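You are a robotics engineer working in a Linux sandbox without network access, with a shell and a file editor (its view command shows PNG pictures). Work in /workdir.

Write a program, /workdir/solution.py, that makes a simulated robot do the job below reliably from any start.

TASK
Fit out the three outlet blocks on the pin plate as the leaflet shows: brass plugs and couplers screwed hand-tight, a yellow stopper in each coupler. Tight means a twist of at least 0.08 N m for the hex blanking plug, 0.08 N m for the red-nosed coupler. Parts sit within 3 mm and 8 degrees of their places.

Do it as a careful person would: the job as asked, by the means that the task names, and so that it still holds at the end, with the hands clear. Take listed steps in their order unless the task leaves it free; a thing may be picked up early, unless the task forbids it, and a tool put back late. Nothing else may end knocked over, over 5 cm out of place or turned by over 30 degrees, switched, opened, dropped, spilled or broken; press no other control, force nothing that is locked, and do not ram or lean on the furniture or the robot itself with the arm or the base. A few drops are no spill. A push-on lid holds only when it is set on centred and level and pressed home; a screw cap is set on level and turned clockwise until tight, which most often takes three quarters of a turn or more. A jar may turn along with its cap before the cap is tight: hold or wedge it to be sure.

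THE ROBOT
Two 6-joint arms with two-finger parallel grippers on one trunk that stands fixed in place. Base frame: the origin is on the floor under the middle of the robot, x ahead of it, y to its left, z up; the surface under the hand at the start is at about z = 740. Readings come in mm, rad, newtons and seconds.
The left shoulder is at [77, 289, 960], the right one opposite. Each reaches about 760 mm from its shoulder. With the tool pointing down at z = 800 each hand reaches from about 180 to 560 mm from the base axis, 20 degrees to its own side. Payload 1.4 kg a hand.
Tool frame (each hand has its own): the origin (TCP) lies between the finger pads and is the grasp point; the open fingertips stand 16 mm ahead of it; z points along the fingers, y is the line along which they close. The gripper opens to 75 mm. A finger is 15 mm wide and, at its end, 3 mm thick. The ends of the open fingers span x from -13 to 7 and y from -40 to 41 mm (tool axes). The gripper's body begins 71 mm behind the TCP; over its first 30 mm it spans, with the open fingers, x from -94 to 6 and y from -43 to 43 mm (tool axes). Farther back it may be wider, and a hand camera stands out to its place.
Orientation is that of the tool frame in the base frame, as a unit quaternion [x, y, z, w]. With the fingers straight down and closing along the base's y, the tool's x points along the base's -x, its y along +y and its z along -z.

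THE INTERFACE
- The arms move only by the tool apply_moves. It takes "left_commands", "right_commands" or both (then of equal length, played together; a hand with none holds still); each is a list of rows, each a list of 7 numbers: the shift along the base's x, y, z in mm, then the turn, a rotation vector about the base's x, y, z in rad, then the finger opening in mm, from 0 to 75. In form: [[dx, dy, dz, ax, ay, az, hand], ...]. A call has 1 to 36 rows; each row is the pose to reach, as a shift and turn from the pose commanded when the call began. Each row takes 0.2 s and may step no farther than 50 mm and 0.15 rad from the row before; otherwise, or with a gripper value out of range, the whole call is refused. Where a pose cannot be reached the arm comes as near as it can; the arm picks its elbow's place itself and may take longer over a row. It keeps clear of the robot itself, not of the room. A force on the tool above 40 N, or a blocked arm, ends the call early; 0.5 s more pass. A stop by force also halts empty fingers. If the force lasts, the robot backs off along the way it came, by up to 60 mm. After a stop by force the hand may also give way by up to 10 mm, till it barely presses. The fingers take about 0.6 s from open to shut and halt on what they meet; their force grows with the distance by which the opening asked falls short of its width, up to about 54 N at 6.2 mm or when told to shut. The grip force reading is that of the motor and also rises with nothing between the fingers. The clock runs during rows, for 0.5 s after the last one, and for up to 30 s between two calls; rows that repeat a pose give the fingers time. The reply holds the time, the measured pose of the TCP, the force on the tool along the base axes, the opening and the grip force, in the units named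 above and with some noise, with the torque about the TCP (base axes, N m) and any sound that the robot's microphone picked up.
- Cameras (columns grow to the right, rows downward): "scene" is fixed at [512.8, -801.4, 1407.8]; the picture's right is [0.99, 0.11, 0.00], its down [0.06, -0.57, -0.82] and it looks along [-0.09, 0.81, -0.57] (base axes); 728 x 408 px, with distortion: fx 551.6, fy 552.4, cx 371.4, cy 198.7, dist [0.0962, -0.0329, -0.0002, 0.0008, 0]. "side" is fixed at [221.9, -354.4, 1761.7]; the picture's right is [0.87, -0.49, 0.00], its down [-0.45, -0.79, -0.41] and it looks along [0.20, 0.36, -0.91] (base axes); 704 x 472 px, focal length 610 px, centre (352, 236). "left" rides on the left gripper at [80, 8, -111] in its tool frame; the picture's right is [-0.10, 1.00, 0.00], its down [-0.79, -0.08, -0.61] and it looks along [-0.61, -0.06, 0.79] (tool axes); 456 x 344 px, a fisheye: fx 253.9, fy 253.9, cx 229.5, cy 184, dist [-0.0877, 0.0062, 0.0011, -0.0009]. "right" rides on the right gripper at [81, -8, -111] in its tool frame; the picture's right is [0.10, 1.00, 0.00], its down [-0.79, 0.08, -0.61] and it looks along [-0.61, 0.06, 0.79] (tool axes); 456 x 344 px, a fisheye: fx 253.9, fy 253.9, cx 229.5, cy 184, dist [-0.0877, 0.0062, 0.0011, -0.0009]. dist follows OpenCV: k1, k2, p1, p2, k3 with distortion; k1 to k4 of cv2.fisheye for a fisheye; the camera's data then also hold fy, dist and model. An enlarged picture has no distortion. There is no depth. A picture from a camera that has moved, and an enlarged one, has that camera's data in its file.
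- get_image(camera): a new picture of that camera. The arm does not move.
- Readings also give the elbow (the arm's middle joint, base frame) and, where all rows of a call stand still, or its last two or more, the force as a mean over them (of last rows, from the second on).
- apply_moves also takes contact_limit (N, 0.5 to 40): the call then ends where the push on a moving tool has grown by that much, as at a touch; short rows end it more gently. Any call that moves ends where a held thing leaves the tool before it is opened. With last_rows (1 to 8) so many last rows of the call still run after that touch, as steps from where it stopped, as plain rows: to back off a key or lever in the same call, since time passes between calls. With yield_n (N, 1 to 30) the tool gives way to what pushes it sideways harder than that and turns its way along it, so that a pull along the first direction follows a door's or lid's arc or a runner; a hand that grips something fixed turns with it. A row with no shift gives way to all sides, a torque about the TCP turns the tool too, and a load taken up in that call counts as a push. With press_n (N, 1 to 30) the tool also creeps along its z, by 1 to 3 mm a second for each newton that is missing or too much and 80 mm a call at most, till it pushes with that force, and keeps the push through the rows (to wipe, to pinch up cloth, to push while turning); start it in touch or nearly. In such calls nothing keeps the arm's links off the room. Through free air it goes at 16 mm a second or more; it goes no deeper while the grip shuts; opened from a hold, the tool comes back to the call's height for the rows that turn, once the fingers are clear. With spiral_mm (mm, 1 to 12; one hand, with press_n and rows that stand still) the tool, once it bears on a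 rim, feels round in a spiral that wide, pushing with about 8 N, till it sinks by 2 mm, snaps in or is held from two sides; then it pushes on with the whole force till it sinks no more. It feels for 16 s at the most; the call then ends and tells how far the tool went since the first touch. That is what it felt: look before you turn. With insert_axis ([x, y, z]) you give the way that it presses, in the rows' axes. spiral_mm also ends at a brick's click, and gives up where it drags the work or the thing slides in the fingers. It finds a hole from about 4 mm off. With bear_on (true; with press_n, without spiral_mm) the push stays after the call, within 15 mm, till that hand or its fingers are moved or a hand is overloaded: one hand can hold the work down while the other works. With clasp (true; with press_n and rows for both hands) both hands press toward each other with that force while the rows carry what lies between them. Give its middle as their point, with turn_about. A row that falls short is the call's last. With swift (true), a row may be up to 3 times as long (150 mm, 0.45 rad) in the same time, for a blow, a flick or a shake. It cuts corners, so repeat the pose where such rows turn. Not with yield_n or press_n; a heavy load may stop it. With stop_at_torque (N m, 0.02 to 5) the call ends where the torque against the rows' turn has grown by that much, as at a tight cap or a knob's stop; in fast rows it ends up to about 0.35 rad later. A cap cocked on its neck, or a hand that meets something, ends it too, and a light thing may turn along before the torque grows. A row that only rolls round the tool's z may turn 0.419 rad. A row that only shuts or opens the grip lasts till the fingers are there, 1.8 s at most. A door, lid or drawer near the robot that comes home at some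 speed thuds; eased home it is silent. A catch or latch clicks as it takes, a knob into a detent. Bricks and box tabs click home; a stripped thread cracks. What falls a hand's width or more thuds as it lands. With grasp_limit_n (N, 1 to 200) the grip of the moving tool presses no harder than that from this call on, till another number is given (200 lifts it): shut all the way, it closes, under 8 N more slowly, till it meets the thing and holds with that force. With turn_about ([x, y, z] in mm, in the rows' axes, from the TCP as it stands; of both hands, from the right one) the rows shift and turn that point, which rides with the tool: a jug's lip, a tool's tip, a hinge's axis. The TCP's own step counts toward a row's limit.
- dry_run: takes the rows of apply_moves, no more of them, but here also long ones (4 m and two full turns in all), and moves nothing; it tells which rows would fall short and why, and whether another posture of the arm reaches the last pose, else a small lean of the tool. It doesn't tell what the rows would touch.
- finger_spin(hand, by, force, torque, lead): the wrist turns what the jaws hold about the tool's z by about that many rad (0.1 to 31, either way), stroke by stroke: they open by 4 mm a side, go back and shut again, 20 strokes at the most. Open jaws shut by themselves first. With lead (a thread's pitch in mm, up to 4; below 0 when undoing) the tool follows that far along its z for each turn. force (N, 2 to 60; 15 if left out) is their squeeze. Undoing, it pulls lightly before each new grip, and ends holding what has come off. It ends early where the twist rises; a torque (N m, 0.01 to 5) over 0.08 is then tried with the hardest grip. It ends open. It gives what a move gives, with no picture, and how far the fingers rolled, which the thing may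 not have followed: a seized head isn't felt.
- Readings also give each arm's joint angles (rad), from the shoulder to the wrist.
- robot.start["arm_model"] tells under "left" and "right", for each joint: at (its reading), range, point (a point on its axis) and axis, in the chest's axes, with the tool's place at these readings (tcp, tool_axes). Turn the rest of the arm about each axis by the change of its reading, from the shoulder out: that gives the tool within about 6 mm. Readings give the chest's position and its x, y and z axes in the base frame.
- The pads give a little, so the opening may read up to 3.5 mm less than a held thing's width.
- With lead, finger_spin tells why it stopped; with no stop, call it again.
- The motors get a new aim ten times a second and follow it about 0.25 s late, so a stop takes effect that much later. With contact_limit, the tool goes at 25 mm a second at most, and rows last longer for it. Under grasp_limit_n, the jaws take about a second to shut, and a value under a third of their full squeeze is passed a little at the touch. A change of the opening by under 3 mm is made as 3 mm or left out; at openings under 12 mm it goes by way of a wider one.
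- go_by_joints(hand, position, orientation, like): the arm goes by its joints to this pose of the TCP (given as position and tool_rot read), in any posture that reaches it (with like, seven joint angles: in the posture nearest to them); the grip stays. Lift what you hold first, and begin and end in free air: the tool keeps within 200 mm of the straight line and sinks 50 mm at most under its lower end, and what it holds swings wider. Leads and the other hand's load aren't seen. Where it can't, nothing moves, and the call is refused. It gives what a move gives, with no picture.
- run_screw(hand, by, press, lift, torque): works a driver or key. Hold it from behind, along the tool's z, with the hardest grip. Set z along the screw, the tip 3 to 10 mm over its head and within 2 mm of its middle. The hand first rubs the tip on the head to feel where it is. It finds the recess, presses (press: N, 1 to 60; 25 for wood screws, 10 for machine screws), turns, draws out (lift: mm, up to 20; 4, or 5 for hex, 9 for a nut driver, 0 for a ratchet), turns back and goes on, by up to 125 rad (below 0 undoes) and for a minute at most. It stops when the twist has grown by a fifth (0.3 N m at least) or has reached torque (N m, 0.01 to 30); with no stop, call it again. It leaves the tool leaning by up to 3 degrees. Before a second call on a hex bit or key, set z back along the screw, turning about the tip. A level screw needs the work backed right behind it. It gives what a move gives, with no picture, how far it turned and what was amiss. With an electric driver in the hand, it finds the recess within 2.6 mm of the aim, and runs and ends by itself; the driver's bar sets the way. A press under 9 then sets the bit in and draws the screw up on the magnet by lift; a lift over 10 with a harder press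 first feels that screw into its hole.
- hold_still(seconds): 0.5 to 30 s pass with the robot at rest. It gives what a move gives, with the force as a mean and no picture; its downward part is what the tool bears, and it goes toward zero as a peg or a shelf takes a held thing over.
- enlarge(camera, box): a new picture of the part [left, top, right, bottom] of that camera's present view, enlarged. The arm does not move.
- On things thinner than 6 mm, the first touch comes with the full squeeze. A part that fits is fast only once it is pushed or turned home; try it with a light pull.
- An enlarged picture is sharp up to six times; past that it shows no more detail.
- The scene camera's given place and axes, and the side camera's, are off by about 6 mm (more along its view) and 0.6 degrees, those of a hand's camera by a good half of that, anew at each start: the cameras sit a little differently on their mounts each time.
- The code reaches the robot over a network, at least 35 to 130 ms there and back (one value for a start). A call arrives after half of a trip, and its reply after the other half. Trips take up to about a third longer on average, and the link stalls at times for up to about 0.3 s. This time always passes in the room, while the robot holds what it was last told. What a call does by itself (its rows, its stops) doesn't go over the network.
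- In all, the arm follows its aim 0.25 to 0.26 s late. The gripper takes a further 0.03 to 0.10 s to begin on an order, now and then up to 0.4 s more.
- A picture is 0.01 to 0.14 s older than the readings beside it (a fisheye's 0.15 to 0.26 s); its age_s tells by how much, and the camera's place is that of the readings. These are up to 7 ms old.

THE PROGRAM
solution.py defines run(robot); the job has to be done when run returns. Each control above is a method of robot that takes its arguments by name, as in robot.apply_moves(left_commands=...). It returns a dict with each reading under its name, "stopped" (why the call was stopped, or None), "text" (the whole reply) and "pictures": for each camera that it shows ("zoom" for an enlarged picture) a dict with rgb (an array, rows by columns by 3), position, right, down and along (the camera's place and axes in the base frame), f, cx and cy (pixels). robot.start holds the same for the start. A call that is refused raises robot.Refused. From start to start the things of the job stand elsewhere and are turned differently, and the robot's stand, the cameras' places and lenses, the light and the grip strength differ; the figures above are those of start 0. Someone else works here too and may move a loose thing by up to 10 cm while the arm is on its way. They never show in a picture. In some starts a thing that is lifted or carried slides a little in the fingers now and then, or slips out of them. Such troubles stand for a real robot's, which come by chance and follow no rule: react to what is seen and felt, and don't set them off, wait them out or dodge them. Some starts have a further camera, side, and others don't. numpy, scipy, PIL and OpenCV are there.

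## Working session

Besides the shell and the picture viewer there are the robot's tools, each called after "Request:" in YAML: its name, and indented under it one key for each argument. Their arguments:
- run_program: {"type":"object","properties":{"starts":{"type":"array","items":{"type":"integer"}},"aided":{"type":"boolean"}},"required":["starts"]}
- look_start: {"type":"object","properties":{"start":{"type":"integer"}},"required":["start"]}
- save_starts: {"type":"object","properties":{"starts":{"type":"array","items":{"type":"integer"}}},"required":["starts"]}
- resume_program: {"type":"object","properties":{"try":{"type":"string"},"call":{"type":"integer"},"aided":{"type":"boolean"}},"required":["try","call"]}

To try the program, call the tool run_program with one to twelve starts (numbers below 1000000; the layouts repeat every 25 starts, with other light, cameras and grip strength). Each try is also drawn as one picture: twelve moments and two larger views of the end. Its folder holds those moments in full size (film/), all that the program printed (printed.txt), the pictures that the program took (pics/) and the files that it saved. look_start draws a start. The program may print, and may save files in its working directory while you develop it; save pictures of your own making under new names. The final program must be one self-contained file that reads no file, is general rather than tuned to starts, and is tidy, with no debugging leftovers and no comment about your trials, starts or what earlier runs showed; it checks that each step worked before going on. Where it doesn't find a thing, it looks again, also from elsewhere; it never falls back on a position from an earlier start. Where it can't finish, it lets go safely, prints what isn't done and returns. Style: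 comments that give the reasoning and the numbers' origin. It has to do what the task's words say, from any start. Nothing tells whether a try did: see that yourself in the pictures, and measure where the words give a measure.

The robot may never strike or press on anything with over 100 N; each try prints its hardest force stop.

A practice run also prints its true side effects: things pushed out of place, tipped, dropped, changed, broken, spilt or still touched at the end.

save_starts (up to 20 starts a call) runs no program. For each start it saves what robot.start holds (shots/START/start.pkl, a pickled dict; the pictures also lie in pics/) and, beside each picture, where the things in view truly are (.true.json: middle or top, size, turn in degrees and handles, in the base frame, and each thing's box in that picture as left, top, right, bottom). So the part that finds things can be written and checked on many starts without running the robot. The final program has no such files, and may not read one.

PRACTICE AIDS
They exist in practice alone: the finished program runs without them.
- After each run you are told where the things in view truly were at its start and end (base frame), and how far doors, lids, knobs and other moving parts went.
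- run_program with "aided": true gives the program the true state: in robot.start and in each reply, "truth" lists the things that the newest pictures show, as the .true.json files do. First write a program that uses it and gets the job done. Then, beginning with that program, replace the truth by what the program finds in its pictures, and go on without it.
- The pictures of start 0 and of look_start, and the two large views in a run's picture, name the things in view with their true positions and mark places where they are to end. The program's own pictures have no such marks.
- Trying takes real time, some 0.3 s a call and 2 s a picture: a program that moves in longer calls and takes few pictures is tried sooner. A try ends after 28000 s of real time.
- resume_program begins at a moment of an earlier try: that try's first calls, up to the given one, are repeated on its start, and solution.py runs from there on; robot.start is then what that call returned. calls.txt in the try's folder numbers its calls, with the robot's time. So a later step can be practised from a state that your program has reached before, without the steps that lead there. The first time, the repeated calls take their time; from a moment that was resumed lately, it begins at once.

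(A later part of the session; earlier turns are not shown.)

```bash
cd /workdir && cat dev/src/00*.py dev/src/10_geometry.py dev/src/20_pictures.py
```

```text
import cv2
import numpy as np
from scipy.spatial.transform import Rotation

# ---------------------------------------------------------------- geometry
# Lengths are in mm and angles in rad. Poses are 4x4 matrices; functions that take them also take stacks of them.

DEG = np.pi / 180
X, Y, Z = np.eye(3)


def unit(v):
    return v / (np.linalg.norm(v, axis=-1, keepdims=True) + 1e-12)


def rot(vector):
    vector = np.asarray(vector, float)
    if vector.ndim == 1:
        return cv2.Rodrigues(vector)[0]
    return Rotation.from_rotvec(vector.reshape(-1, 3)).as_matrix().reshape(vector.shape + (3,))


def rotvec(R):
    return Rotation.from_matrix(R).as_rotvec()


def pose(R=np.eye(3), p=(0, 0, 0)):
    R, p = np.asarray(R, float), np.asarray(p, float)
    T = np.zeros(np.broadcast_shapes(R.shape[:-2], p.shape[:-1]) + (4, 4))
    T[..., :3, :3], T[..., :3, 3], T[..., 3, 3] = R, p, 1
    return T


def inv(T):
    R = np.swapaxes(T[..., :3, :3], -1, -2)
    return pose(R, -(R @ T[..., :3, 3:])[..., 0])


def apply(T, points):
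    return np.asarray(points, float) @ np.swapaxes(T[..., :3, :3], -1, -2) + (T[..., None, :3, 3] if T.ndim > 2 else T[:3, 3])


def shifted(T, by):
    return pose(p=by) @ T


def turned(T, vector, about):
    """T turned by a rotation vector about a point."""
    R = rot(vector)
    return pose(R, about - R @ about) @ T


def placed(R, own, point):
    """The pose with the turn R that puts the body's point `own` on `point`."""
    return pose(R, point - R @ own)


def distance(a, b=0.0):
    return np.linalg.norm(a - b, axis=-1)


def ramp(value, low, high):
    return np.clip((value - low) / (high - low), 0, 1)


def lattice(*axes):
    return np.stack(np.meshgrid(*axes, indexing="ij"), -1).reshape(-1, len(axes)).astype(float)


def ring(angles):
    return np.stack([np.cos(angles), np.sin(angles), 0 * angles], -1)


def round_about(count):
    return np.arange(count) * 2 * np.pi / count


def step(x):
    """The small motion x = (shift, rotation vector) as a pose."""
    return pose(rot(x[3:]), x[:3])


def gap(A, B):
    """The x for which A @ step(x) = B."""
    D = inv(A) @ B
    return np.r_[D[:3, 3], rotvec(D[:3, :3])]


def blend(A, B, share):
    return A @ step(gap(A, B) * share)


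def wrap(angle, period=2 * np.pi):
    return (angle + period / 2) % period - period / 2


def heading(v):
    return np.arctan2(v[..., 1], v[..., 0])


def tool_turn(yaw, lean=0.0, cant=0.0):
    """Fingers down, pointing towards `yaw` by `lean` (the camera's side sinks), then canted about the tool's x."""
    yaw, lean, cant = (np.asarray(a, float)[..., None] for a in np.broadcast_arrays(yaw, lean, cant))
    return rot(yaw * Z) @ rot(-lean * Y) @ rot(cant * X) @ np.diag([-1.0, 1, -1])


def slopes(function, x, steps):
    """The value of a vector function and its Jacobian by differences."""
    value = function(x)
    return value, np.array([(function(x + d) - value) / d.sum() for d in np.diag(steps)]).T


class Trouble(Exception):
    """A step did not work."""


# ---------------------------------------------------------------- kinematics
# Link lengths as robot.start["arm_model"] gives them. The joint that the readings list third is fixed and left out.
# The elbow's lower limit is raised from the model's: at 0.24 rad the arm is straight.

SIDE = {"left": 1, "right": -1}
UPPER_ARM, FOREARM, FOREARM_KINK, WRIST_LINK = 264.0, np.hypot(60, 245), np.arctan2(60, 245), 74.0
WRIST_IN_TOOL = np.array([-44.0, 0, -166.3])
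JOINT_LOW = np.array([-2.58, -1.53, 0.48, -1.53, 0.04, -2.05])
JOINT_HIGH = np.array([3.01, 2.05, 3.05, 1.53, 3.10, 2.05])


def shoulder(side):
    return np.array([60.0, 300 * side, 960])


def forward(side, q):
    """The tool's pose at the joint angles q."""
    swing, sideways, roll = -side * q[..., :1], side * (np.pi / 2 - q[..., 4:5]), -side * q[..., 5:]
    angles, lengths = np.cumsum(q[..., 1:4], -1) - [0, FOREARM_KINK, 0], np.array([[UPPER_ARM], [FOREARM], [WRIST_LINK]])
    R = rot(swing * Z) @ rot(angles[..., 2:] * Y) @ rot(sideways * X) @ rot(roll * Z)
    wrist = shoulder(side) + ring(swing[..., 0]) * (20 + np.sin(angles) @ lengths) + Z * (np.cos(angles) @ lengths)
    return placed(R, WRIST_IN_TOOL, wrist)


def inverse(side, T):
    """Joint angles for tool poses, elbow up. Beyond reach, the elbow comes out under its limit."""
    x, z = T[..., :3, 0], T[..., :3, 2]
    wrist = T[..., :3, 3] + T[..., :3, :3] @ WRIST_IN_TOOL - shoulder(side)
    swing = heading(wrist)
    out = np.stack([np.cos(swing), np.sin(swing), 0 * swing], -1)
    pitch = np.arctan2((z * out).sum(-1), z[..., 2]) % (2 * np.pi)
    sideways = np.arccos(np.clip(-side * (z * np.cross(Z, out)).sum(-1), -1, 1))
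    unrolled = out * np.cos(pitch)[..., None] - Z * np.sin(pitch)[..., None]
    roll = -side * np.arctan2((x * np.cross(z, unrolled)).sum(-1), (x * unrolled).sum(-1))
    r = np.hypot(wrist[..., 0], wrist[..., 1]) - 20 - WRIST_LINK * np.sin(pitch)
    h = wrist[..., 2] - WRIST_LINK * np.cos(pitch)
    bend = np.arccos(np.clip((r * r + h * h - UPPER_ARM ** 2 - FOREARM ** 2) / (2 * UPPER_ARM * FOREARM), -1, 1))
    lift = np.arctan2(r, h) - np.arctan2(FOREARM * np.sin(bend), UPPER_ARM + FOREARM * np.cos(bend))
    elbow = bend + FOREARM_KINK
    return np.stack([-side * swing, lift, elbow, pitch - lift - elbow, sideways, roll], -1)


def joint_room(q):
    """How far the nearest joint is from its limit."""
    return np.minimum(q - JOINT_LOW, JOINT_HIGH - q).min(-1)


# ---------------------------------------------------------------- pictures and edge fitting
# Colours are handled as logarithms: the step between two materials is then the same under any exposure or cast.

STEEL, BRASS, RED, BLUE, YELLOW = range(5)
WAYS = 12  # of edges, over half a turn


def shade(rgb):
    return np.log(np.asarray(rgb, np.float32) + 8)


class Picture:
    """One picture of a hand camera, with the camera's pose `eye` in the frame in which things are sought."""

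    RIM = 0.89  # the fisheye's image circle, in focal lengths

    def __init__(self, data, eye):
        self.rgb = np.ascontiguousarray(data["rgb"], np.uint8)
        self.size = np.array(self.rgb.shape[1::-1])
        self.focal = np.array([data["f"], data.get("fy", data["f"])], float)
        self.centre = np.array([data["cx"], data["cy"]]) - 0.5  # given from a pixel's corner, used from its middle
        self.warp = np.r_[data["dist"][3::-1], 1] if data.get("model") == "fisheye" else None
        self.eye = eye
        self.shades = shade(cv2.GaussianBlur(self.rgb.astype(np.float32), (0, 0), 0.6))
        self.clear = np.ones(self.rgb.shape[:2], np.uint8)
        self.clear[[0, 1, -2, -1]] = self.clear[:, [0, 1, -2, -1]] = 0
        if self.warp is not None:
            v, u = np.indices(self.clear.shape)
            self.clear[np.hypot(u - self.centre[0], v - self.centre[1]) > self.RIM * self.focal[0]] = 0

    def pixels(self, points):
        """Where points, given in the camera's frame, show."""
        if self.warp is None:
            return points[..., :2] / np.maximum(points[..., 2:], 1e-2) * self.focal + self.centre
        aside = np.hypot(points[..., 0], points[..., 1]) + 1e-9
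        angle = np.minimum(np.arctan2(aside, points[..., 2]), 1.5)
        return points[..., :2] * (angle * np.polyval(self.warp, angle ** 2) / aside)[..., None] * self.focal + self.centre

    def project(self, points):
        return self.pixels((points - self.eye[:3, 3]) @ self.eye[:3, :3])

    def rays(self, pixels):
        flat = (np.asarray(pixels, float) - self.centre) / self.focal
        if self.warp is not None:
            angle = bent = np.linalg.norm(flat, axis=-1, keepdims=True) + 1e-9
            for _ in range(8):
                angle = bent / np.polyval(self.warp, angle ** 2)
            flat = flat * np.tan(angle) / bent
        return unit(np.concatenate([flat, np.ones_like(flat[..., :1])], -1)) @ self.eye[:3, :3].T

    def at_height(self, pixels, z):
        rays = self.rays(pixels)
        return self.eye[:3, 3] + rays * (z - self.eye[2, 3]) / np.minimum(rays[..., 2:], -1e-3)

    def scale(self, point):
        """Pixels per mm at a point."""
        return self.focal[0] / np.linalg.norm(point - self.eye[:3, 3])

    def hide(self, points):
        """Leaves out what the convex body with these points (camera's frame) covers."""
        outline = cv2.convexHull(np.clip(self.pixels(points[points[:, 2] > 5]), -3000, 3000).astype(np.int32))
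        cv2.fillConvexPoly(self.clear, outline, 0)

    def sees(self, pixels):
        return sample(self.clear, pixels, cv2.INTER_NEAREST, cv2.BORDER_CONSTANT) > 0

    def facing(self, point, radius, scale):
        """The surroundings of a point, redrawn at `scale` pixels per mm as if the camera looked straight at it."""
        sight = apply(inv(self.eye), point)
        turn = rot(unit(np.cross(Z, sight)) * np.arccos(unit(sight)[2]))
        half, focal = int(radius * scale), scale * distance(sight)
        v, u = np.indices((2 * half + 1, 2 * half + 1)) - half
        pixels = self.pixels(np.stack([u, v, np.full(u.shape, focal)], -1) @ turn.T)
        blur = 0.4 * self.focal[0] / focal
        rgb = sample(cv2.GaussianBlur(self.rgb, (0, 0), blur) if blur > 0.5 else self.rgb, pixels)
        patch = Picture({"rgb": rgb, "f": focal, "cx": half + 0.5, "cy": half + 0.5}, self.eye @ pose(turn))
        patch.clear &= self.sees(pixels)
        return patch

    def tints(self):
        """How much each pixel looks like steel, brass, red, blue and yellow.

        Wood, the nearest background, has 0.2 to 0.4 more red than green and 0.35 to 0.6 more green than blue.
        """
        redder, yellower = (self.shades[..., i] - self.shades[..., i + 1] for i in (0, 1))
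        warmth = redder + yellower
        red = ramp(redder - 0.5 * np.maximum(yellower, 0), 0.3, 0.6)
        blue = ramp(-warmth, 0.25, 0.6)
        yellow = ramp(yellower - 2 * np.maximum(redder - 0.3, 0), 0.8, 1.2)
        return np.array([ramp(warmth, 0.65, 0.3) * (1 - blue), ramp(warmth, 0.25, 0.5) * (1 - red) * (1 - 0.7 * yellow),
                         red, blue, yellow])

    def streaks(self, slack):
        """How much an edge runs within `slack` pixels of each pixel, for each of the WAYS, less the mean over all ways:
        a jumble of edges then counts no more than none."""
        dx, dy = (cv2.Sobel(self.shades, cv2.CV_32F, *order, scale=1 / 8) for order in ((1, 0), (0, 1)))
        xx, xy, yy = (dx * dx).sum(2), (dx * dy).sum(2), (dy * dy).sum(2)
        strength = ramp(np.sqrt(xx + yy), 0.02, 0.10) * cv2.erode(self.clear, None)
        maps = []
        for c, s, _ in ring(round_about(WAYS) / 2).astype(np.float32):
            aligned = (c * c * xx + 2 * c * s * xy + s * s * yy) / (xx + yy + 1e-9)
            maps.append(cv2.GaussianBlur(cv2.dilate(strength * aligned ** 8, None, iterations=slack), (0, 0), 0.7))
        return np.array(maps) - np.mean(maps, 0)


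def sample(image, pixels, method=cv2.INTER_LINEAR, border=cv2.BORDER_REPLICATE):
    flat = np.clip(pixels, -1e4, 1e4).astype(np.float32).reshape(-1, 2)
    padded = np.concatenate([flat, np.zeros((1024 - len(flat) % 1024, 2), np.float32)]).reshape(-1, 1024, 2)
    values = cv2.remap(image, padded, None, method, borderMode=border)
    return values.reshape(-1, *image.shape[2:])[:len(flat)].reshape(pixels.shape[:-1] + image.shape[2:])


# A model's edges are rows of: a point, the edge's direction, a direction that points outwards, and the step in
# shade from inside to outside. A step of zero stands for any step, as round a shiny thing.

def edges(points, along, outwards, colour_step=(0, 0, 0)):
    return np.concatenate(np.broadcast_arrays(np.atleast_2d(points), along, outwards, colour_step), -1).astype(float)


def line_edges(a, b, outwards, spacing, colour_step=(0, 0, 0)):
    a, b = np.asarray(a, float), np.asarray(b, float)
    count = max(2, int(np.linalg.norm(b - a) / spacing))
    return edges(a + (b - a) * (np.arange(count)[:, None] + 0.5) / count, unit(b - a), outwards, colour_step)


def circle_edges(centre, radius, count, colour_step=(0, 0, 0)):
    outwards = ring(round_about(count))
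    return edges(centre + radius * outwards, np.cross(Z, outwards), outwards, colour_step)


def moved_edges(T, rows):
    R = T[:3, :3].T
    return np.c_[apply(T, rows[:, :3]), rows[:, 3:6] @ R, rows[:, 6:9] @ R, rows[:, 9:]]


def across(picture, rows):
    """The pixels of edges given in the camera's frame, and their outward normals in the picture."""
    pixels = picture.pixels(rows[..., :3])
    along = picture.pixels(rows[..., :3] + 0.1 * rows[..., 3:6]) - pixels
    outwards = picture.pixels(rows[..., :3] + 0.1 * rows[..., 6:9]) - pixels
    normals = unit(along[..., ::-1] * [1, -1])
    return pixels, normals * np.where((normals * outwards).sum(-1, keepdims=True) < 0, -1, 1)


# Shadows change brightness alone, so it counts for a quarter of a change in hue.
HUE = np.eye(3, dtype=np.float32) - 0.25
SHINY_STEP = 0.10  # the weakest step round a metal part that is well above the grain of wood and camera


def find_edges(picture, pixels, normals, colour_steps, reach):
    """Seeks each edge up to `reach` pixels along its normal. Gives which were found and how far off."""
    offsets = np.arange(-reach - 2, reach + 2.1, 0.5)
    lines = pixels[:, None] + offsets[:, None] * normals[:, None]
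    shades = sample(picture.shades, lines)
    change = shades[:, 6:] - shades[:, :-6]
    wanted = colour_steps @ HUE
    size = np.linalg.norm(wanted, axis=1, keepdims=True)
    alike = ((change @ HUE) * unit(wanted)[:, None]).sum(2)
    coloured = np.minimum(alike / (size + 1e-6), 1.5) * (alike > 0.7 * np.linalg.norm(change @ HUE, axis=2))
    shiny = np.sqrt(np.linalg.norm(change, axis=2) / SHINY_STEP) * 0.22
    strength = np.where(size > 0, coloured, shiny) * picture.sees(lines[:, 3:-3])
    best = (strength * (1 - 0.3 * (offsets[3:-3] / reach) ** 2)).argmax(1)
    row = np.arange(len(best))
    found = (strength[row, best] > 0.22) & (best > 1) & (best < strength.shape[1] - 2)
    # The fine place is the centre of the slope in plain intensity; in the logarithm it lies to the dark side.
    near = np.clip(best[:, None] + np.arange(-1, 8), 0, len(offsets) - 1)
    values = np.exp(shades[row[:, None], near])
    rise = values[:, -2:].mean(1) - values[:, :2].mean(1)
    weights = np.maximum((np.diff(values, axis=1) * rise[:, None]).sum(2), 0) ** 2 + 1e-9
    return found, ((offsets[near[:, :-1]] + 0.25) * weights).sum(1) / weights.sum(1)


class Fit:
    """Lays a model's edges on the pictures.

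    `outline(eye)` gives the edges that show from a point in the model's frame. The model starts at the pose `guess`;
    the columns of `freedom` are the motions (see `step`) open to it, each of one standard deviation. `reaches` are
    the search widths in pixels, from coarse to fine. The result is `pose`, its `spread` (a covariance), and the `count`
    and `share` of the edges in view that lie on one in the picture.
    """

    def __init__(self, pictures, outline, guess, freedom, reaches, noise=0.5):
        u = np.zeros(freedom.shape[1])
        for reach in reaches:
            self.pose = guess @ step(freedom @ u)
            matches, in_view = [], 0
            for picture in pictures:
                seen_from = inv(picture.eye) @ self.pose
                rows = outline(inv(seen_from)[:3, 3])
                pixels, normals = across(picture, moved_edges(seen_from, rows))
                visible = picture.sees(pixels) & (apply(seen_from, rows[:, :3])[:, 2] > 20)
                rows, pixels, normals = rows[visible], pixels[visible], normals[visible]
                found, offsets = find_edges(picture, pixels, normals, rows[:, 9:], reach)
                matches.append((picture, inv(picture.eye) @ guess, rows[found, :3],
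                                (pixels + offsets[:, None] * normals)[found], normals[found]))
                in_view += len(rows)

            def misses(u):
                motion = step(freedom @ u)
                return np.concatenate([((picture.pixels(apply(T @ motion, points)) - targets) * normals).sum(1)
                                       for picture, T, points, targets, normals in matches])

            miss, J = slopes(misses, u, np.full(len(u), 1e-3))
            sigma, change = max(noise, (reach - 1.5) / 3), np.zeros(len(u))
            for width in (2 * sigma, 1.4 * sigma, sigma, sigma, sigma, sigma):
                weights = 1 / (1 + ((miss + J @ change) / width) ** 2) ** 2 / width ** 2
                information = J.T @ (J * weights[:, None]) + np.eye(len(u))
                change = -np.linalg.solve(information, J.T @ (weights * miss) + u)
            u, miss = u + change, miss + J @ change
        self.pose = guess @ step(freedom @ u)
        self.spread = freedom @ np.linalg.solve(information, freedom.T)
        self.surprise = np.linalg.norm(u)
        self.count = int((np.abs(miss) < 2 * noise).sum())
        self.share = self.count / max(in_view, 1)cat: 'dev/src/00*.py': No such file or directory
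```

```bash
cd /workdir && cat dev/src/30_bench.py dev/src/35_shapes.py dev/src/37_finding.py
```

```text
# ---------------------------------------------------------------- the bench
# All work is done in the board's frame: the origin is under the middle of the green board, x points from the plate's
# yellow stripe across the plate, z is the height over the floor. The sizes were measured in enlarged pictures.

TABLE_TOP, BOARD_TOP, RACK_TOP, PLATE_TOP = 740.0, 752.0, 758.0, 764.0
BOARD = (-150, 150, -330, 330)  # x from, x to, y from, y to
RACK = (-115, 115, -310, -150)
PLATE = (-13.3, 96.7, -135, 135)
STRIPE = (-11.1, -2.1, -130, 130)
RACK_HOLES = [(np.array([x, y, RACK_TOP]), radius) for x, radius in ((-85, 6.3), (0, 8.75), (85, 8.5))
              for y in (-175, -230, -285)]
SEATS = [pose(p=(49.9, y, PLATE_TOP - 0.5)) for y in (-85, 0, 85)]  # where the blocks go: between the two pins of a pair

GREEN, WOOD, PALE_WOOD, SLATE, PAINT, METAL, HOLLOW = shade(
    [[135, 148, 118], [205, 155, 90], [225, 185, 125], [72, 78, 84], [235, 195, 50], [200, 195, 185], [45, 42, 38]])


def within(points, extent, inset=0.0):
    x, y = points[..., 0], points[..., 1]
    return (extent[0] + inset < x) & (x < extent[1] - inset) & (extent[2] + inset < y) & (y < extent[3] - inset)


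def ground(points, inset=0.0):
    """The bench's height under points. `inset` draws its steps back."""
    on_rack = within(points, RACK, inset)
    if on_rack.any():
        on_rack &= np.all([distance(points[..., :2], centre[:2]) > radius + inset for centre, radius in RACK_HOLES], 0)
    return np.select([within(points, PLATE, inset), on_rack, within(points, BOARD, inset)],
                     [PLATE_TOP, RACK_TOP, BOARD_TOP], TABLE_TOP)


def slab_edges(extent, low, high, eye, spacing, colour_step, rounding=(0, 0)):
    """A slab's outline: the lower edge of the sides that face the eye, else the upper. Rounding draws them in."""
    x0, x1, y0, y1 = extent
    corners = np.array([[x0, y0, 0], [x1, y0, 0], [x1, y1, 0], [x0, y1, 0]], float)
    rows = []
    for a, b in zip(corners, np.roll(corners, -1, 0)):
        outwards = np.cross(unit(b - a), Z)
        z, inset = (low, rounding[0]) if (eye - a) @ outwards > 0 else (high, rounding[1])
        side = line_edges(a + z * Z, b + z * Z, outwards, spacing, colour_step)
        normal = unit(np.cross(b - a, eye - side[0, :3]))
        side[:, :3] -= inset * normal * np.sign(normal @ outwards)
        rows.append(side)
    return np.concatenate(rows)


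def bench_edges(eye):
    rows = [slab_edges(BOARD, TABLE_TOP, BOARD_TOP, eye, 8, WOOD - GREEN),
            slab_edges(RACK, BOARD_TOP, RACK_TOP, eye, 6, GREEN - PALE_WOOD, (0.5, -0.2)),
            slab_edges(PLATE, BOARD_TOP, PLATE_TOP, eye, 5, GREEN - SLATE, (1.2, 0.45)),
            slab_edges(STRIPE, PLATE_TOP + 0.2, PLATE_TOP + 0.2, eye, 4, SLATE - PAINT)]
    for centre, radius in RACK_HOLES:
        # Only the near rim of a hole borders on the green below it; the far one borders on its wall.
        rim = circle_edges(centre, radius, 14, PALE_WOOD - GREEN + 0.5)
        rows.append(rim[rim[:, 6:9] @ unit(eye - centre) > 0])
    return np.concatenate(rows)


def yellowness(shades):
    return np.minimum(shades[..., 0], shades[..., 1]) - shades[..., 2]


def board_guesses(picture):
    """Poses of the board, in the picture's frame, that put its stripe on a long yellow streak with slate beside it."""
    blur = cv2.GaussianBlur(picture.shades, (0, 0), 6)
    streaks = (yellowness(picture.shades) > yellowness(blur) + 0.25) & (picture.clear > 0)
    count, labels, stats, _ = cv2.connectedComponentsWithStats(streaks.astype(np.uint8))
    for label in 1 + np.argsort(-stats[1:, cv2.CC_STAT_AREA])[:4]:
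        points = picture.at_height(np.argwhere(labels == label)[:, ::-1], PLATE_TOP)
        middle = points.mean(0)
        along = np.linalg.svd(points - middle, full_matrices=False)[2][0]
        length = np.ptp(points @ along)
        if not 80 < length < 340:
            continue
        middle = middle + along * (np.max((points - middle) @ along) - length / 2)
        inwards = min((np.cross(along, Z), np.cross(Z, along)),
                      key=lambda way: np.median(sample(picture.shades, picture.project(points + 25 * way))))
        spare = max(0, STRIPE[3] - length / 2)
        for slide in np.unique([-spare, 0, spare]):
            yield pose(rot(heading(inwards) * Z), (middle + slide * along) * [1, 1, 0]) @ pose(p=-np.mean(STRIPE[:2]) * X)


# ---------------------------------------------------------------- the kinds of things
# A thing's frame has its origin in the middle of the underside and z up as it is fitted. The sizes were measured in
# enlarged pictures.

RED_STEP = np.array([-0.1, 1.0, 0.8])  # in shade, from the red plastic to wood, green, metal or the dark fingers


class Turned:
    """A turned part. Rows of `profile` hold a height, a radius and the tint from there on, from the bottom's middle
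    to the top's; `flats` (height from, height to, width) mills a hexagon on it.

    `tint` is the colour that gives it away and `anchor` where that is; `pinch` is the height at which it is gripped.
    """

    def __init__(self, name, profile, tint, anchor, pinch, flats=(0, 0, 0)):
        self.name, self.tint, self.anchor, self.pinch, self.flats = name, tint, anchor * Z, pinch * Z, flats
        heights, radii, tints = np.array(profile, float).T
        self.length, self.radius = heights.max(), radii.max()
        self.width, self.centre = flats[2] or 2 * self.radius, self.length / 2 * Z
        self.size = np.hypot(self.length / 2, self.radius)
        self.section = np.zeros((int(10 * self.length) + 21, int(10 * self.radius) + 11), np.uint8)  # 0.1 mm a pixel
        cv2.fillPoly(self.section, [np.round(10 * np.c_[radii, heights + 1]).astype(np.int32)], 1)
        self.section = cv2.erode(self.section, np.ones((5, 5), np.uint8))

        angles = round_about(48)
        mesh = np.minimum(radii[:, None], self.milled(heights[:, None], angles))[..., None] * ring(angles)
        mesh += heights[:, None, None] * Z
        around, up = np.roll(mesh, -1, 1) - mesh, np.diff(mesh, axis=0)
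        normals = unit(np.cross(around[:-1] + around[1:], up))
        tints = np.broadcast_to(tints[:-1, None, None], normals.shape)
        # Every edge of the mesh: a point, its direction, and the normals, tints and inward ways of its two faces.
        rings = [mesh[1:-1] + around[1:-1] / 2, unit(around[1:-1]), normals[:-1], normals[1:],
                 tints[:-1], tints[1:], -unit(up[:-1]), unit(up[1:])]
        rows, marks = [np.concatenate(rings, -1).reshape(-1, 24)], []
        for i, span in enumerate(distance(up[:, 0])):
            count = int(span / 1.2) if heights[i] != heights[i + 1] else 0
            for share in (np.arange(count) + 0.5) / max(count, 1):
                rows.append(np.concatenate([mesh[i] + share * up[i], unit(up[i]), np.roll(normals[i], 1, 0), normals[i],
                                            tints[i], tints[i], -unit(np.roll(around[i], 1, 0)), unit(around[i])], -1))
            count = round(span / 3.5)
            for share in (np.arange(count) + 0.5) / max(count, 1):
                marks.append(np.concatenate([mesh[i] + share * up[i], normals[i], tints[i, :, :1]], -1)[1::3])
        self.mesh = np.concatenate(rows).reshape(-1, 8, 3).transpose(1, 0, 2)
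        self.skin = np.concatenate(marks)
        self.hull = np.concatenate([mesh[1:-1, ::4].reshape(-1, 3), self.skin[:, :3]])

    def milled(self, heights, angles):
        low, high, width = self.flats
        return np.where((low < heights) & (heights <= high), width / 2 / np.cos(wrap(angles, np.pi / 3)), np.inf)

    def hides(self, points, eye):
        ray = points[:, None] + unit(eye - points)[:, None] * np.geomspace(0.5, 30, 12)[:, None]
        radii, heights = distance(ray[..., :2]), ray[..., 2]
        solid = sample(self.section, 10 * np.stack([radii, heights + 1], -1), cv2.INTER_NEAREST, cv2.BORDER_CONSTANT)
        return ((solid > 0) & (radii < self.milled(heights, heading(ray)) - 0.2)).any(1)

    def outline(self, eye):
        points, along, normal_a, normal_b, tint_a, tint_b, into_a, into_b = self.mesh
        a, b = (normal_a * (eye - points)).sum(1) > 0, (normal_b * (eye - points)).sum(1) > 0
        red_a, red_b = tint_a[:, 0] == RED, tint_b[:, 0] == RED
        # A bend shows as a change of light or of what is mirrored, but hardly on the dark red plastic.
        bend = ~red_a & ~red_b & ((normal_a * normal_b).sum(1) < 0.85)
        shown = np.flatnonzero((a != b) | (a & b & (bend | (tint_a[:, 0] != tint_b[:, 0]))))
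        shown = shown[~self.hides(points[shown], eye)]
        from_a = (a & ~(b & red_b))[shown, None]
        return np.c_[points[shown], along[shown], -np.where(from_a, into_a[shown], into_b[shown]),
                     np.where(from_a, red_a[shown, None], red_b[shown, None]) * RED_STEP]

    def marks(self, eye):
        """Points of the surface that show from `eye`, and their tints."""
        facing = (self.skin[:, 3:6] * unit(eye - self.skin[:, :3])).sum(1)
        skin = self.skin[facing > np.where(self.skin[:, 6] == BLUE, 0.75, 0.25)]  # at a slant the thread's glint hides the blue
        skin = skin[~self.hides(skin[:, :3], eye)]
        return skin[:, :3], skin[:, 6].astype(int)

    def postures(self, count):
        """The turns in which it can rest: upright, on its head, and lying in `count` directions."""
        standing = rot(np.arange(0, 60, 15 if self.flats[2] else 60)[:, None] * DEG * Z)
        return [*standing, *(standing @ rot(np.pi * X)), *(rot(round_about(count)[:, None] * Z) @ rot(np.pi / 2 * Y))]


PLUG = Turned("plug", [(0, 0, BRASS), (0, 6.65, BRASS), (1.1, 8.17, BRASS), (3.1, 8.17, BLUE), (7, 8.17, BRASS),
                       (10.4, 8.17, BRASS), (10.41, 9.25, BRASS), (11.3, 11, BRASS), (21, 11, BRASS), (22, 9.25, BRASS),
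                       (22, 0, BRASS)], BRASS, 12, 18, flats=(10.4, 22, 19))
COUPLER = Turned("coupler", [(24, 0, STEEL), (24, 3.5, STEEL), (0, 3.5, STEEL), (0, 7.4, STEEL), (1, 7.88, STEEL),
                             (9.3, 7.88, STEEL), (10.1, 9.27, STEEL), (20.2, 9.27, STEEL), (21.5, 8.63, STEEL),
                             (24.3, 8.63, STEEL), (24.3, 9.93, STEEL), (46.9, 9.93, RED), (49, 9.85, RED), (50.2, 9.07, RED),
                             (50.2, 6.25, RED), (46.9, 5.9, STEEL), (26, 5.9, STEEL), (26, 0, STEEL)], RED, 49, 35)
STOPPER = Turned("stopper", [(0, 0, YELLOW), (0, 4.9, YELLOW), (0.55, 5.5, YELLOW), (8, 5.5, YELLOW), (8, 9, YELLOW),
                             (18, 9, YELLOW), (19, 8, YELLOW), (19, 0, YELLOW)], YELLOW, 13, 16.5)


class Block:
    """An outlet block: its inlet points to -x."""

    HALF, HEIGHT = np.array([38.5, 25.64]), 26.0
    PORTS = np.array([[-20.1, 0, HEIGHT], [20.1, 0, HEIGHT]])
    HOLES = lattice([-31.75, 31.75], [-19.08, 19.08], [HEIGHT])
    name, tint, width, length, size = "block", BLUE, 2 * HALF[1], HEIGHT, 56
    anchor, centre, pinch = np.array([-61.0, 0, 16]), np.array([-12.0, 0, 13]), np.array([-3.0, 0, 11])

    def __init__(self):
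        self.collar = ring(round_about(16)) @ rot(np.pi / 2 * Y).T
        self.hull = np.concatenate([lattice(np.linspace(-1, 1, 9), np.linspace(-1, 1, 7), [0, 1]) * [*self.HALF, self.HEIGHT],
                                    *(11 * self.collar + [x, 0, 13] for x in (-50, -62.5))])

    def outline(self, eye):
        """The chamfers mirror one thing or another, so only the holes' far sides and the far edges are used."""
        (x, y), top = self.HALF, self.HEIGHT
        rows = [circle_edges(hole, 2.5, 16, METAL - HOLLOW) for hole in self.HOLES]
        for port in self.PORTS:
            bore = circle_edges(port - 1.1 * Z, 7.77, 40, METAL - HOLLOW)
            rows.append(bore[bore[:, 6:9] @ unit(eye - port) < 0.6])
        box = slab_edges((-x, x, -y, y), top - 0.5, top - 0.5, eye, 2, np.zeros(3))
        rows.append(box[((eye - box[:, :3]) * box[:, 6:9]).sum(1) < -3])
        return np.concatenate(rows)

    def marks(self, eye):
        collar = 10 * self.collar[self.collar @ unit(eye - self.anchor) > 0.1] + [-61, 0, 13]
        top = lattice([-22, 0, 22], [-18, 18], [self.HEIGHT])
        return np.r_[collar, top], np.r_[[BLUE] * len(collar), [STEEL] * len(top)].astype(int)

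    def postures(self, count):
        return list(rot(round_about(count)[:, None] * Z))


BLOCK = Block()
KINDS = (BLOCK, PLUG, COUPLER, STOPPER)  # in the leaflet's order


# ---------------------------------------------------------------- finding things

COARSE, FINE = 1.5, 3.0  # pixels per mm at which things are sought and judged
TINT_WEIGHTS = np.array([0.10, 0.10, 0.15, 0.15, 0.15])


def template(patch, kind, T):
    """What a thing at T should show in a patch: for each point its cue (see `cues`), its pixel and its weight."""
    seen_from = inv(patch.eye) @ T
    eye = inv(seen_from)[:3, 3]
    pixels, normals = across(patch, moved_edges(seen_from, kind.outline(eye)))
    ways = np.round(heading(normals) * WAYS / np.pi).astype(int) % WAYS
    points, tints = kind.marks(eye)
    marks = patch.pixels(apply(seen_from, points))
    edge_weights, mark_weights = patch.sees(pixels), patch.sees(marks)
    edge_weights = edge_weights / max(edge_weights.sum(), 0.6 * len(pixels))
    mark_weights = mark_weights * (TINT_WEIGHTS / np.maximum(np.bincount(tints, mark_weights, 5), 5))[tints]
    return np.r_[ways, WAYS + tints], np.r_[pixels, marks], np.r_[edge_weights, mark_weights].astype(np.float32)


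def cues(patch, slack):
    """Maps of edges and tints. A tint that is missing counts against a thing."""
    tints = [cv2.GaussianBlur(cv2.dilate(tint, None, iterations=slack), (0, 0), 0.7) for tint in patch.tints()]
    return np.concatenate([patch.streaks(slack), 2 * np.array(tints) - 1 - (np.arange(5) <= BRASS)[:, None, None]], dtype=np.float32)


def slide(picture, kind, guesses, reach):
    """Slides the template of each guessed pose over the picture by up to `reach` mm. Gives (score, pose), best first."""
    centres = np.array([apply(T, kind.centre) for T in guesses])
    patch = picture.facing(centres.mean(0), distance(centres, centres.mean(0)).max() + kind.size + reach + 4, COARSE)
    steps = int(reach * COARSE)
    windows = np.lib.stride_tricks.sliding_window_view(cues(patch, 1), (2 * steps + 1,) * 2, (1, 2))
    results = []
    for T, centre in zip(guesses, centres):
        cue, pixels, weights = template(patch, kind, T)
        u, v = np.clip(np.round(pixels).astype(int) - steps, 0, windows.shape[1] - 1).T
        scores = np.tensordot(weights, windows[cue, v, u], 1)
        shift = np.array(np.unravel_index(scores.argmax(), scores.shape)[::-1]) - steps
        results.append((scores.max(), shifted(T, patch.eye[:3, :2] @ shift / patch.scale(centre))))
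    return sorted(results, key=lambda result: -result[0])


def likeness(picture, kind, T):
    """How well a thing at T explains the picture."""
    patch = picture.facing(apply(T, kind.centre), kind.size + 3, FINE)
    cue, pixels, weights = template(patch, kind, T)
    u, v = np.clip(np.round(pixels).astype(int), 0, patch.size - 1).T
    return float(weights @ cues(patch, 1)[cue, v, u])


def refine(picture, kind, T, shifts, turns):
    """Fits the edges of a thing near T. It may shift by about these vectors and turn by these about its centre."""
    shifts, turns = np.array(shifts) @ T[:3, :3], np.array(turns) @ T[:3, :3]
    freedom = np.r_[np.c_[shifts, 0 * shifts], np.c_[np.cross(kind.centre, turns), turns]].T
    patch = picture.facing(apply(T, kind.centre), kind.size + 8, 4)
    return Fit([patch], kind.outline, T, freedom, (6, 4, 3, 3)).pose


def track(picture, kind, T, reach, turns):
    """The best template within `reach` mm of T and about three times these turns from it."""
    for share in (2, 1):
        vectors = share * lattice(*[(0, -1, 1)] * len(turns)) @ np.array(turns)
        T = slide(picture, kind, [turned(T, vector, apply(T, kind.centre)) for vector in vectors], reach)[0][1]
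        reach = 3
    return T


def settle(kind, T, sight):
    """Moves a thing along the line of sight, which is where a picture leaves it in doubt, till it rests on the bench."""
    slides = np.arange(-24, 24, 0.4)
    points = apply(T, kind.hull) + slides[:, None, None] * sight
    gaps = (points[..., 2] - ground(points, 3.5)).min(1)
    return shifted(T, slides[(gaps ** 2 + (slides / 4) ** 2).argmin()] * sight)


def downhill(kind, T):
    """The way down a step of the bench that a long thing at T may lean over, else zero."""
    ways = ring(round_about(16))
    heights = ground(apply(T, kind.centre) + 0.8 * kind.size * ways)
    return unit((heights.mean() - heights) @ ways) * (np.ptp(heights) > 4 and kind.size > max(20, kind.length * abs(T[2, 2])))


def follow_up(picture, kind, T, reach):
    """The likeness and the pose of a thing that rests on the bench within `reach` mm of T, and turned much like it."""
    sight = unit(apply(T, kind.centre) - picture.eye[:3, 3])
    leaning = bool(0.1 < abs(T[2, 2]) < 0.99)  # then at any angle; else it is level
    tilt = 0.06 if leaning else 0.025
    T = track(picture, kind, T, reach, [1.2 / kind.size * Z] + leaning * [0.05 * unit(np.cross(Z, T[:3, 2]))])
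    T = settle(kind, refine(picture, kind, T, [X, Y, Z, 8 * sight], [tilt * X, tilt * Y, 0.1 * Z]), sight)
    T = refine(picture, kind, T, [X, Y, Z], [tilt * X / 2, tilt * Y / 2, 0.05 * Z])
    return likeness(picture, kind, T), T


def identify(picture, kind, pixel):
    """The likeness and the pose of the best thing of this kind whose anchor shows near a pixel."""
    sight, level = picture.rays(pixel), ground(picture.at_height(pixel, BOARD_TOP + 10))

    def resting(R):
        return placed(R, kind.anchor, picture.at_height(pixel, level - ((kind.hull - kind.anchor) @ R[2]).min()))

    guesses = [resting(R) for R in kind.postures(12 * round(kind.size / 8))]
    for T in guesses[:]:
        down = downhill(kind, T)
        if down.any():
            guesses += [resting(rot(np.cross(Z, down) * tilt) @ T[:3, :3]) for tilt in (15 * DEG, 29 * DEG)]
    tried, results = [], []
    for score, T in (ranking := slide(picture, kind, guesses, 11)):
        if len(tried) < 5 and score > ranking[0][0] - 0.15 and all(distance(T[:3, :3].ravel(), R.ravel()) > 0.3 for R in tried):
            tried.append(T[:3, :3])
            results.append(follow_up(picture, kind, T, 4))
    return max(results, key=lambda result: result[0]), results
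```

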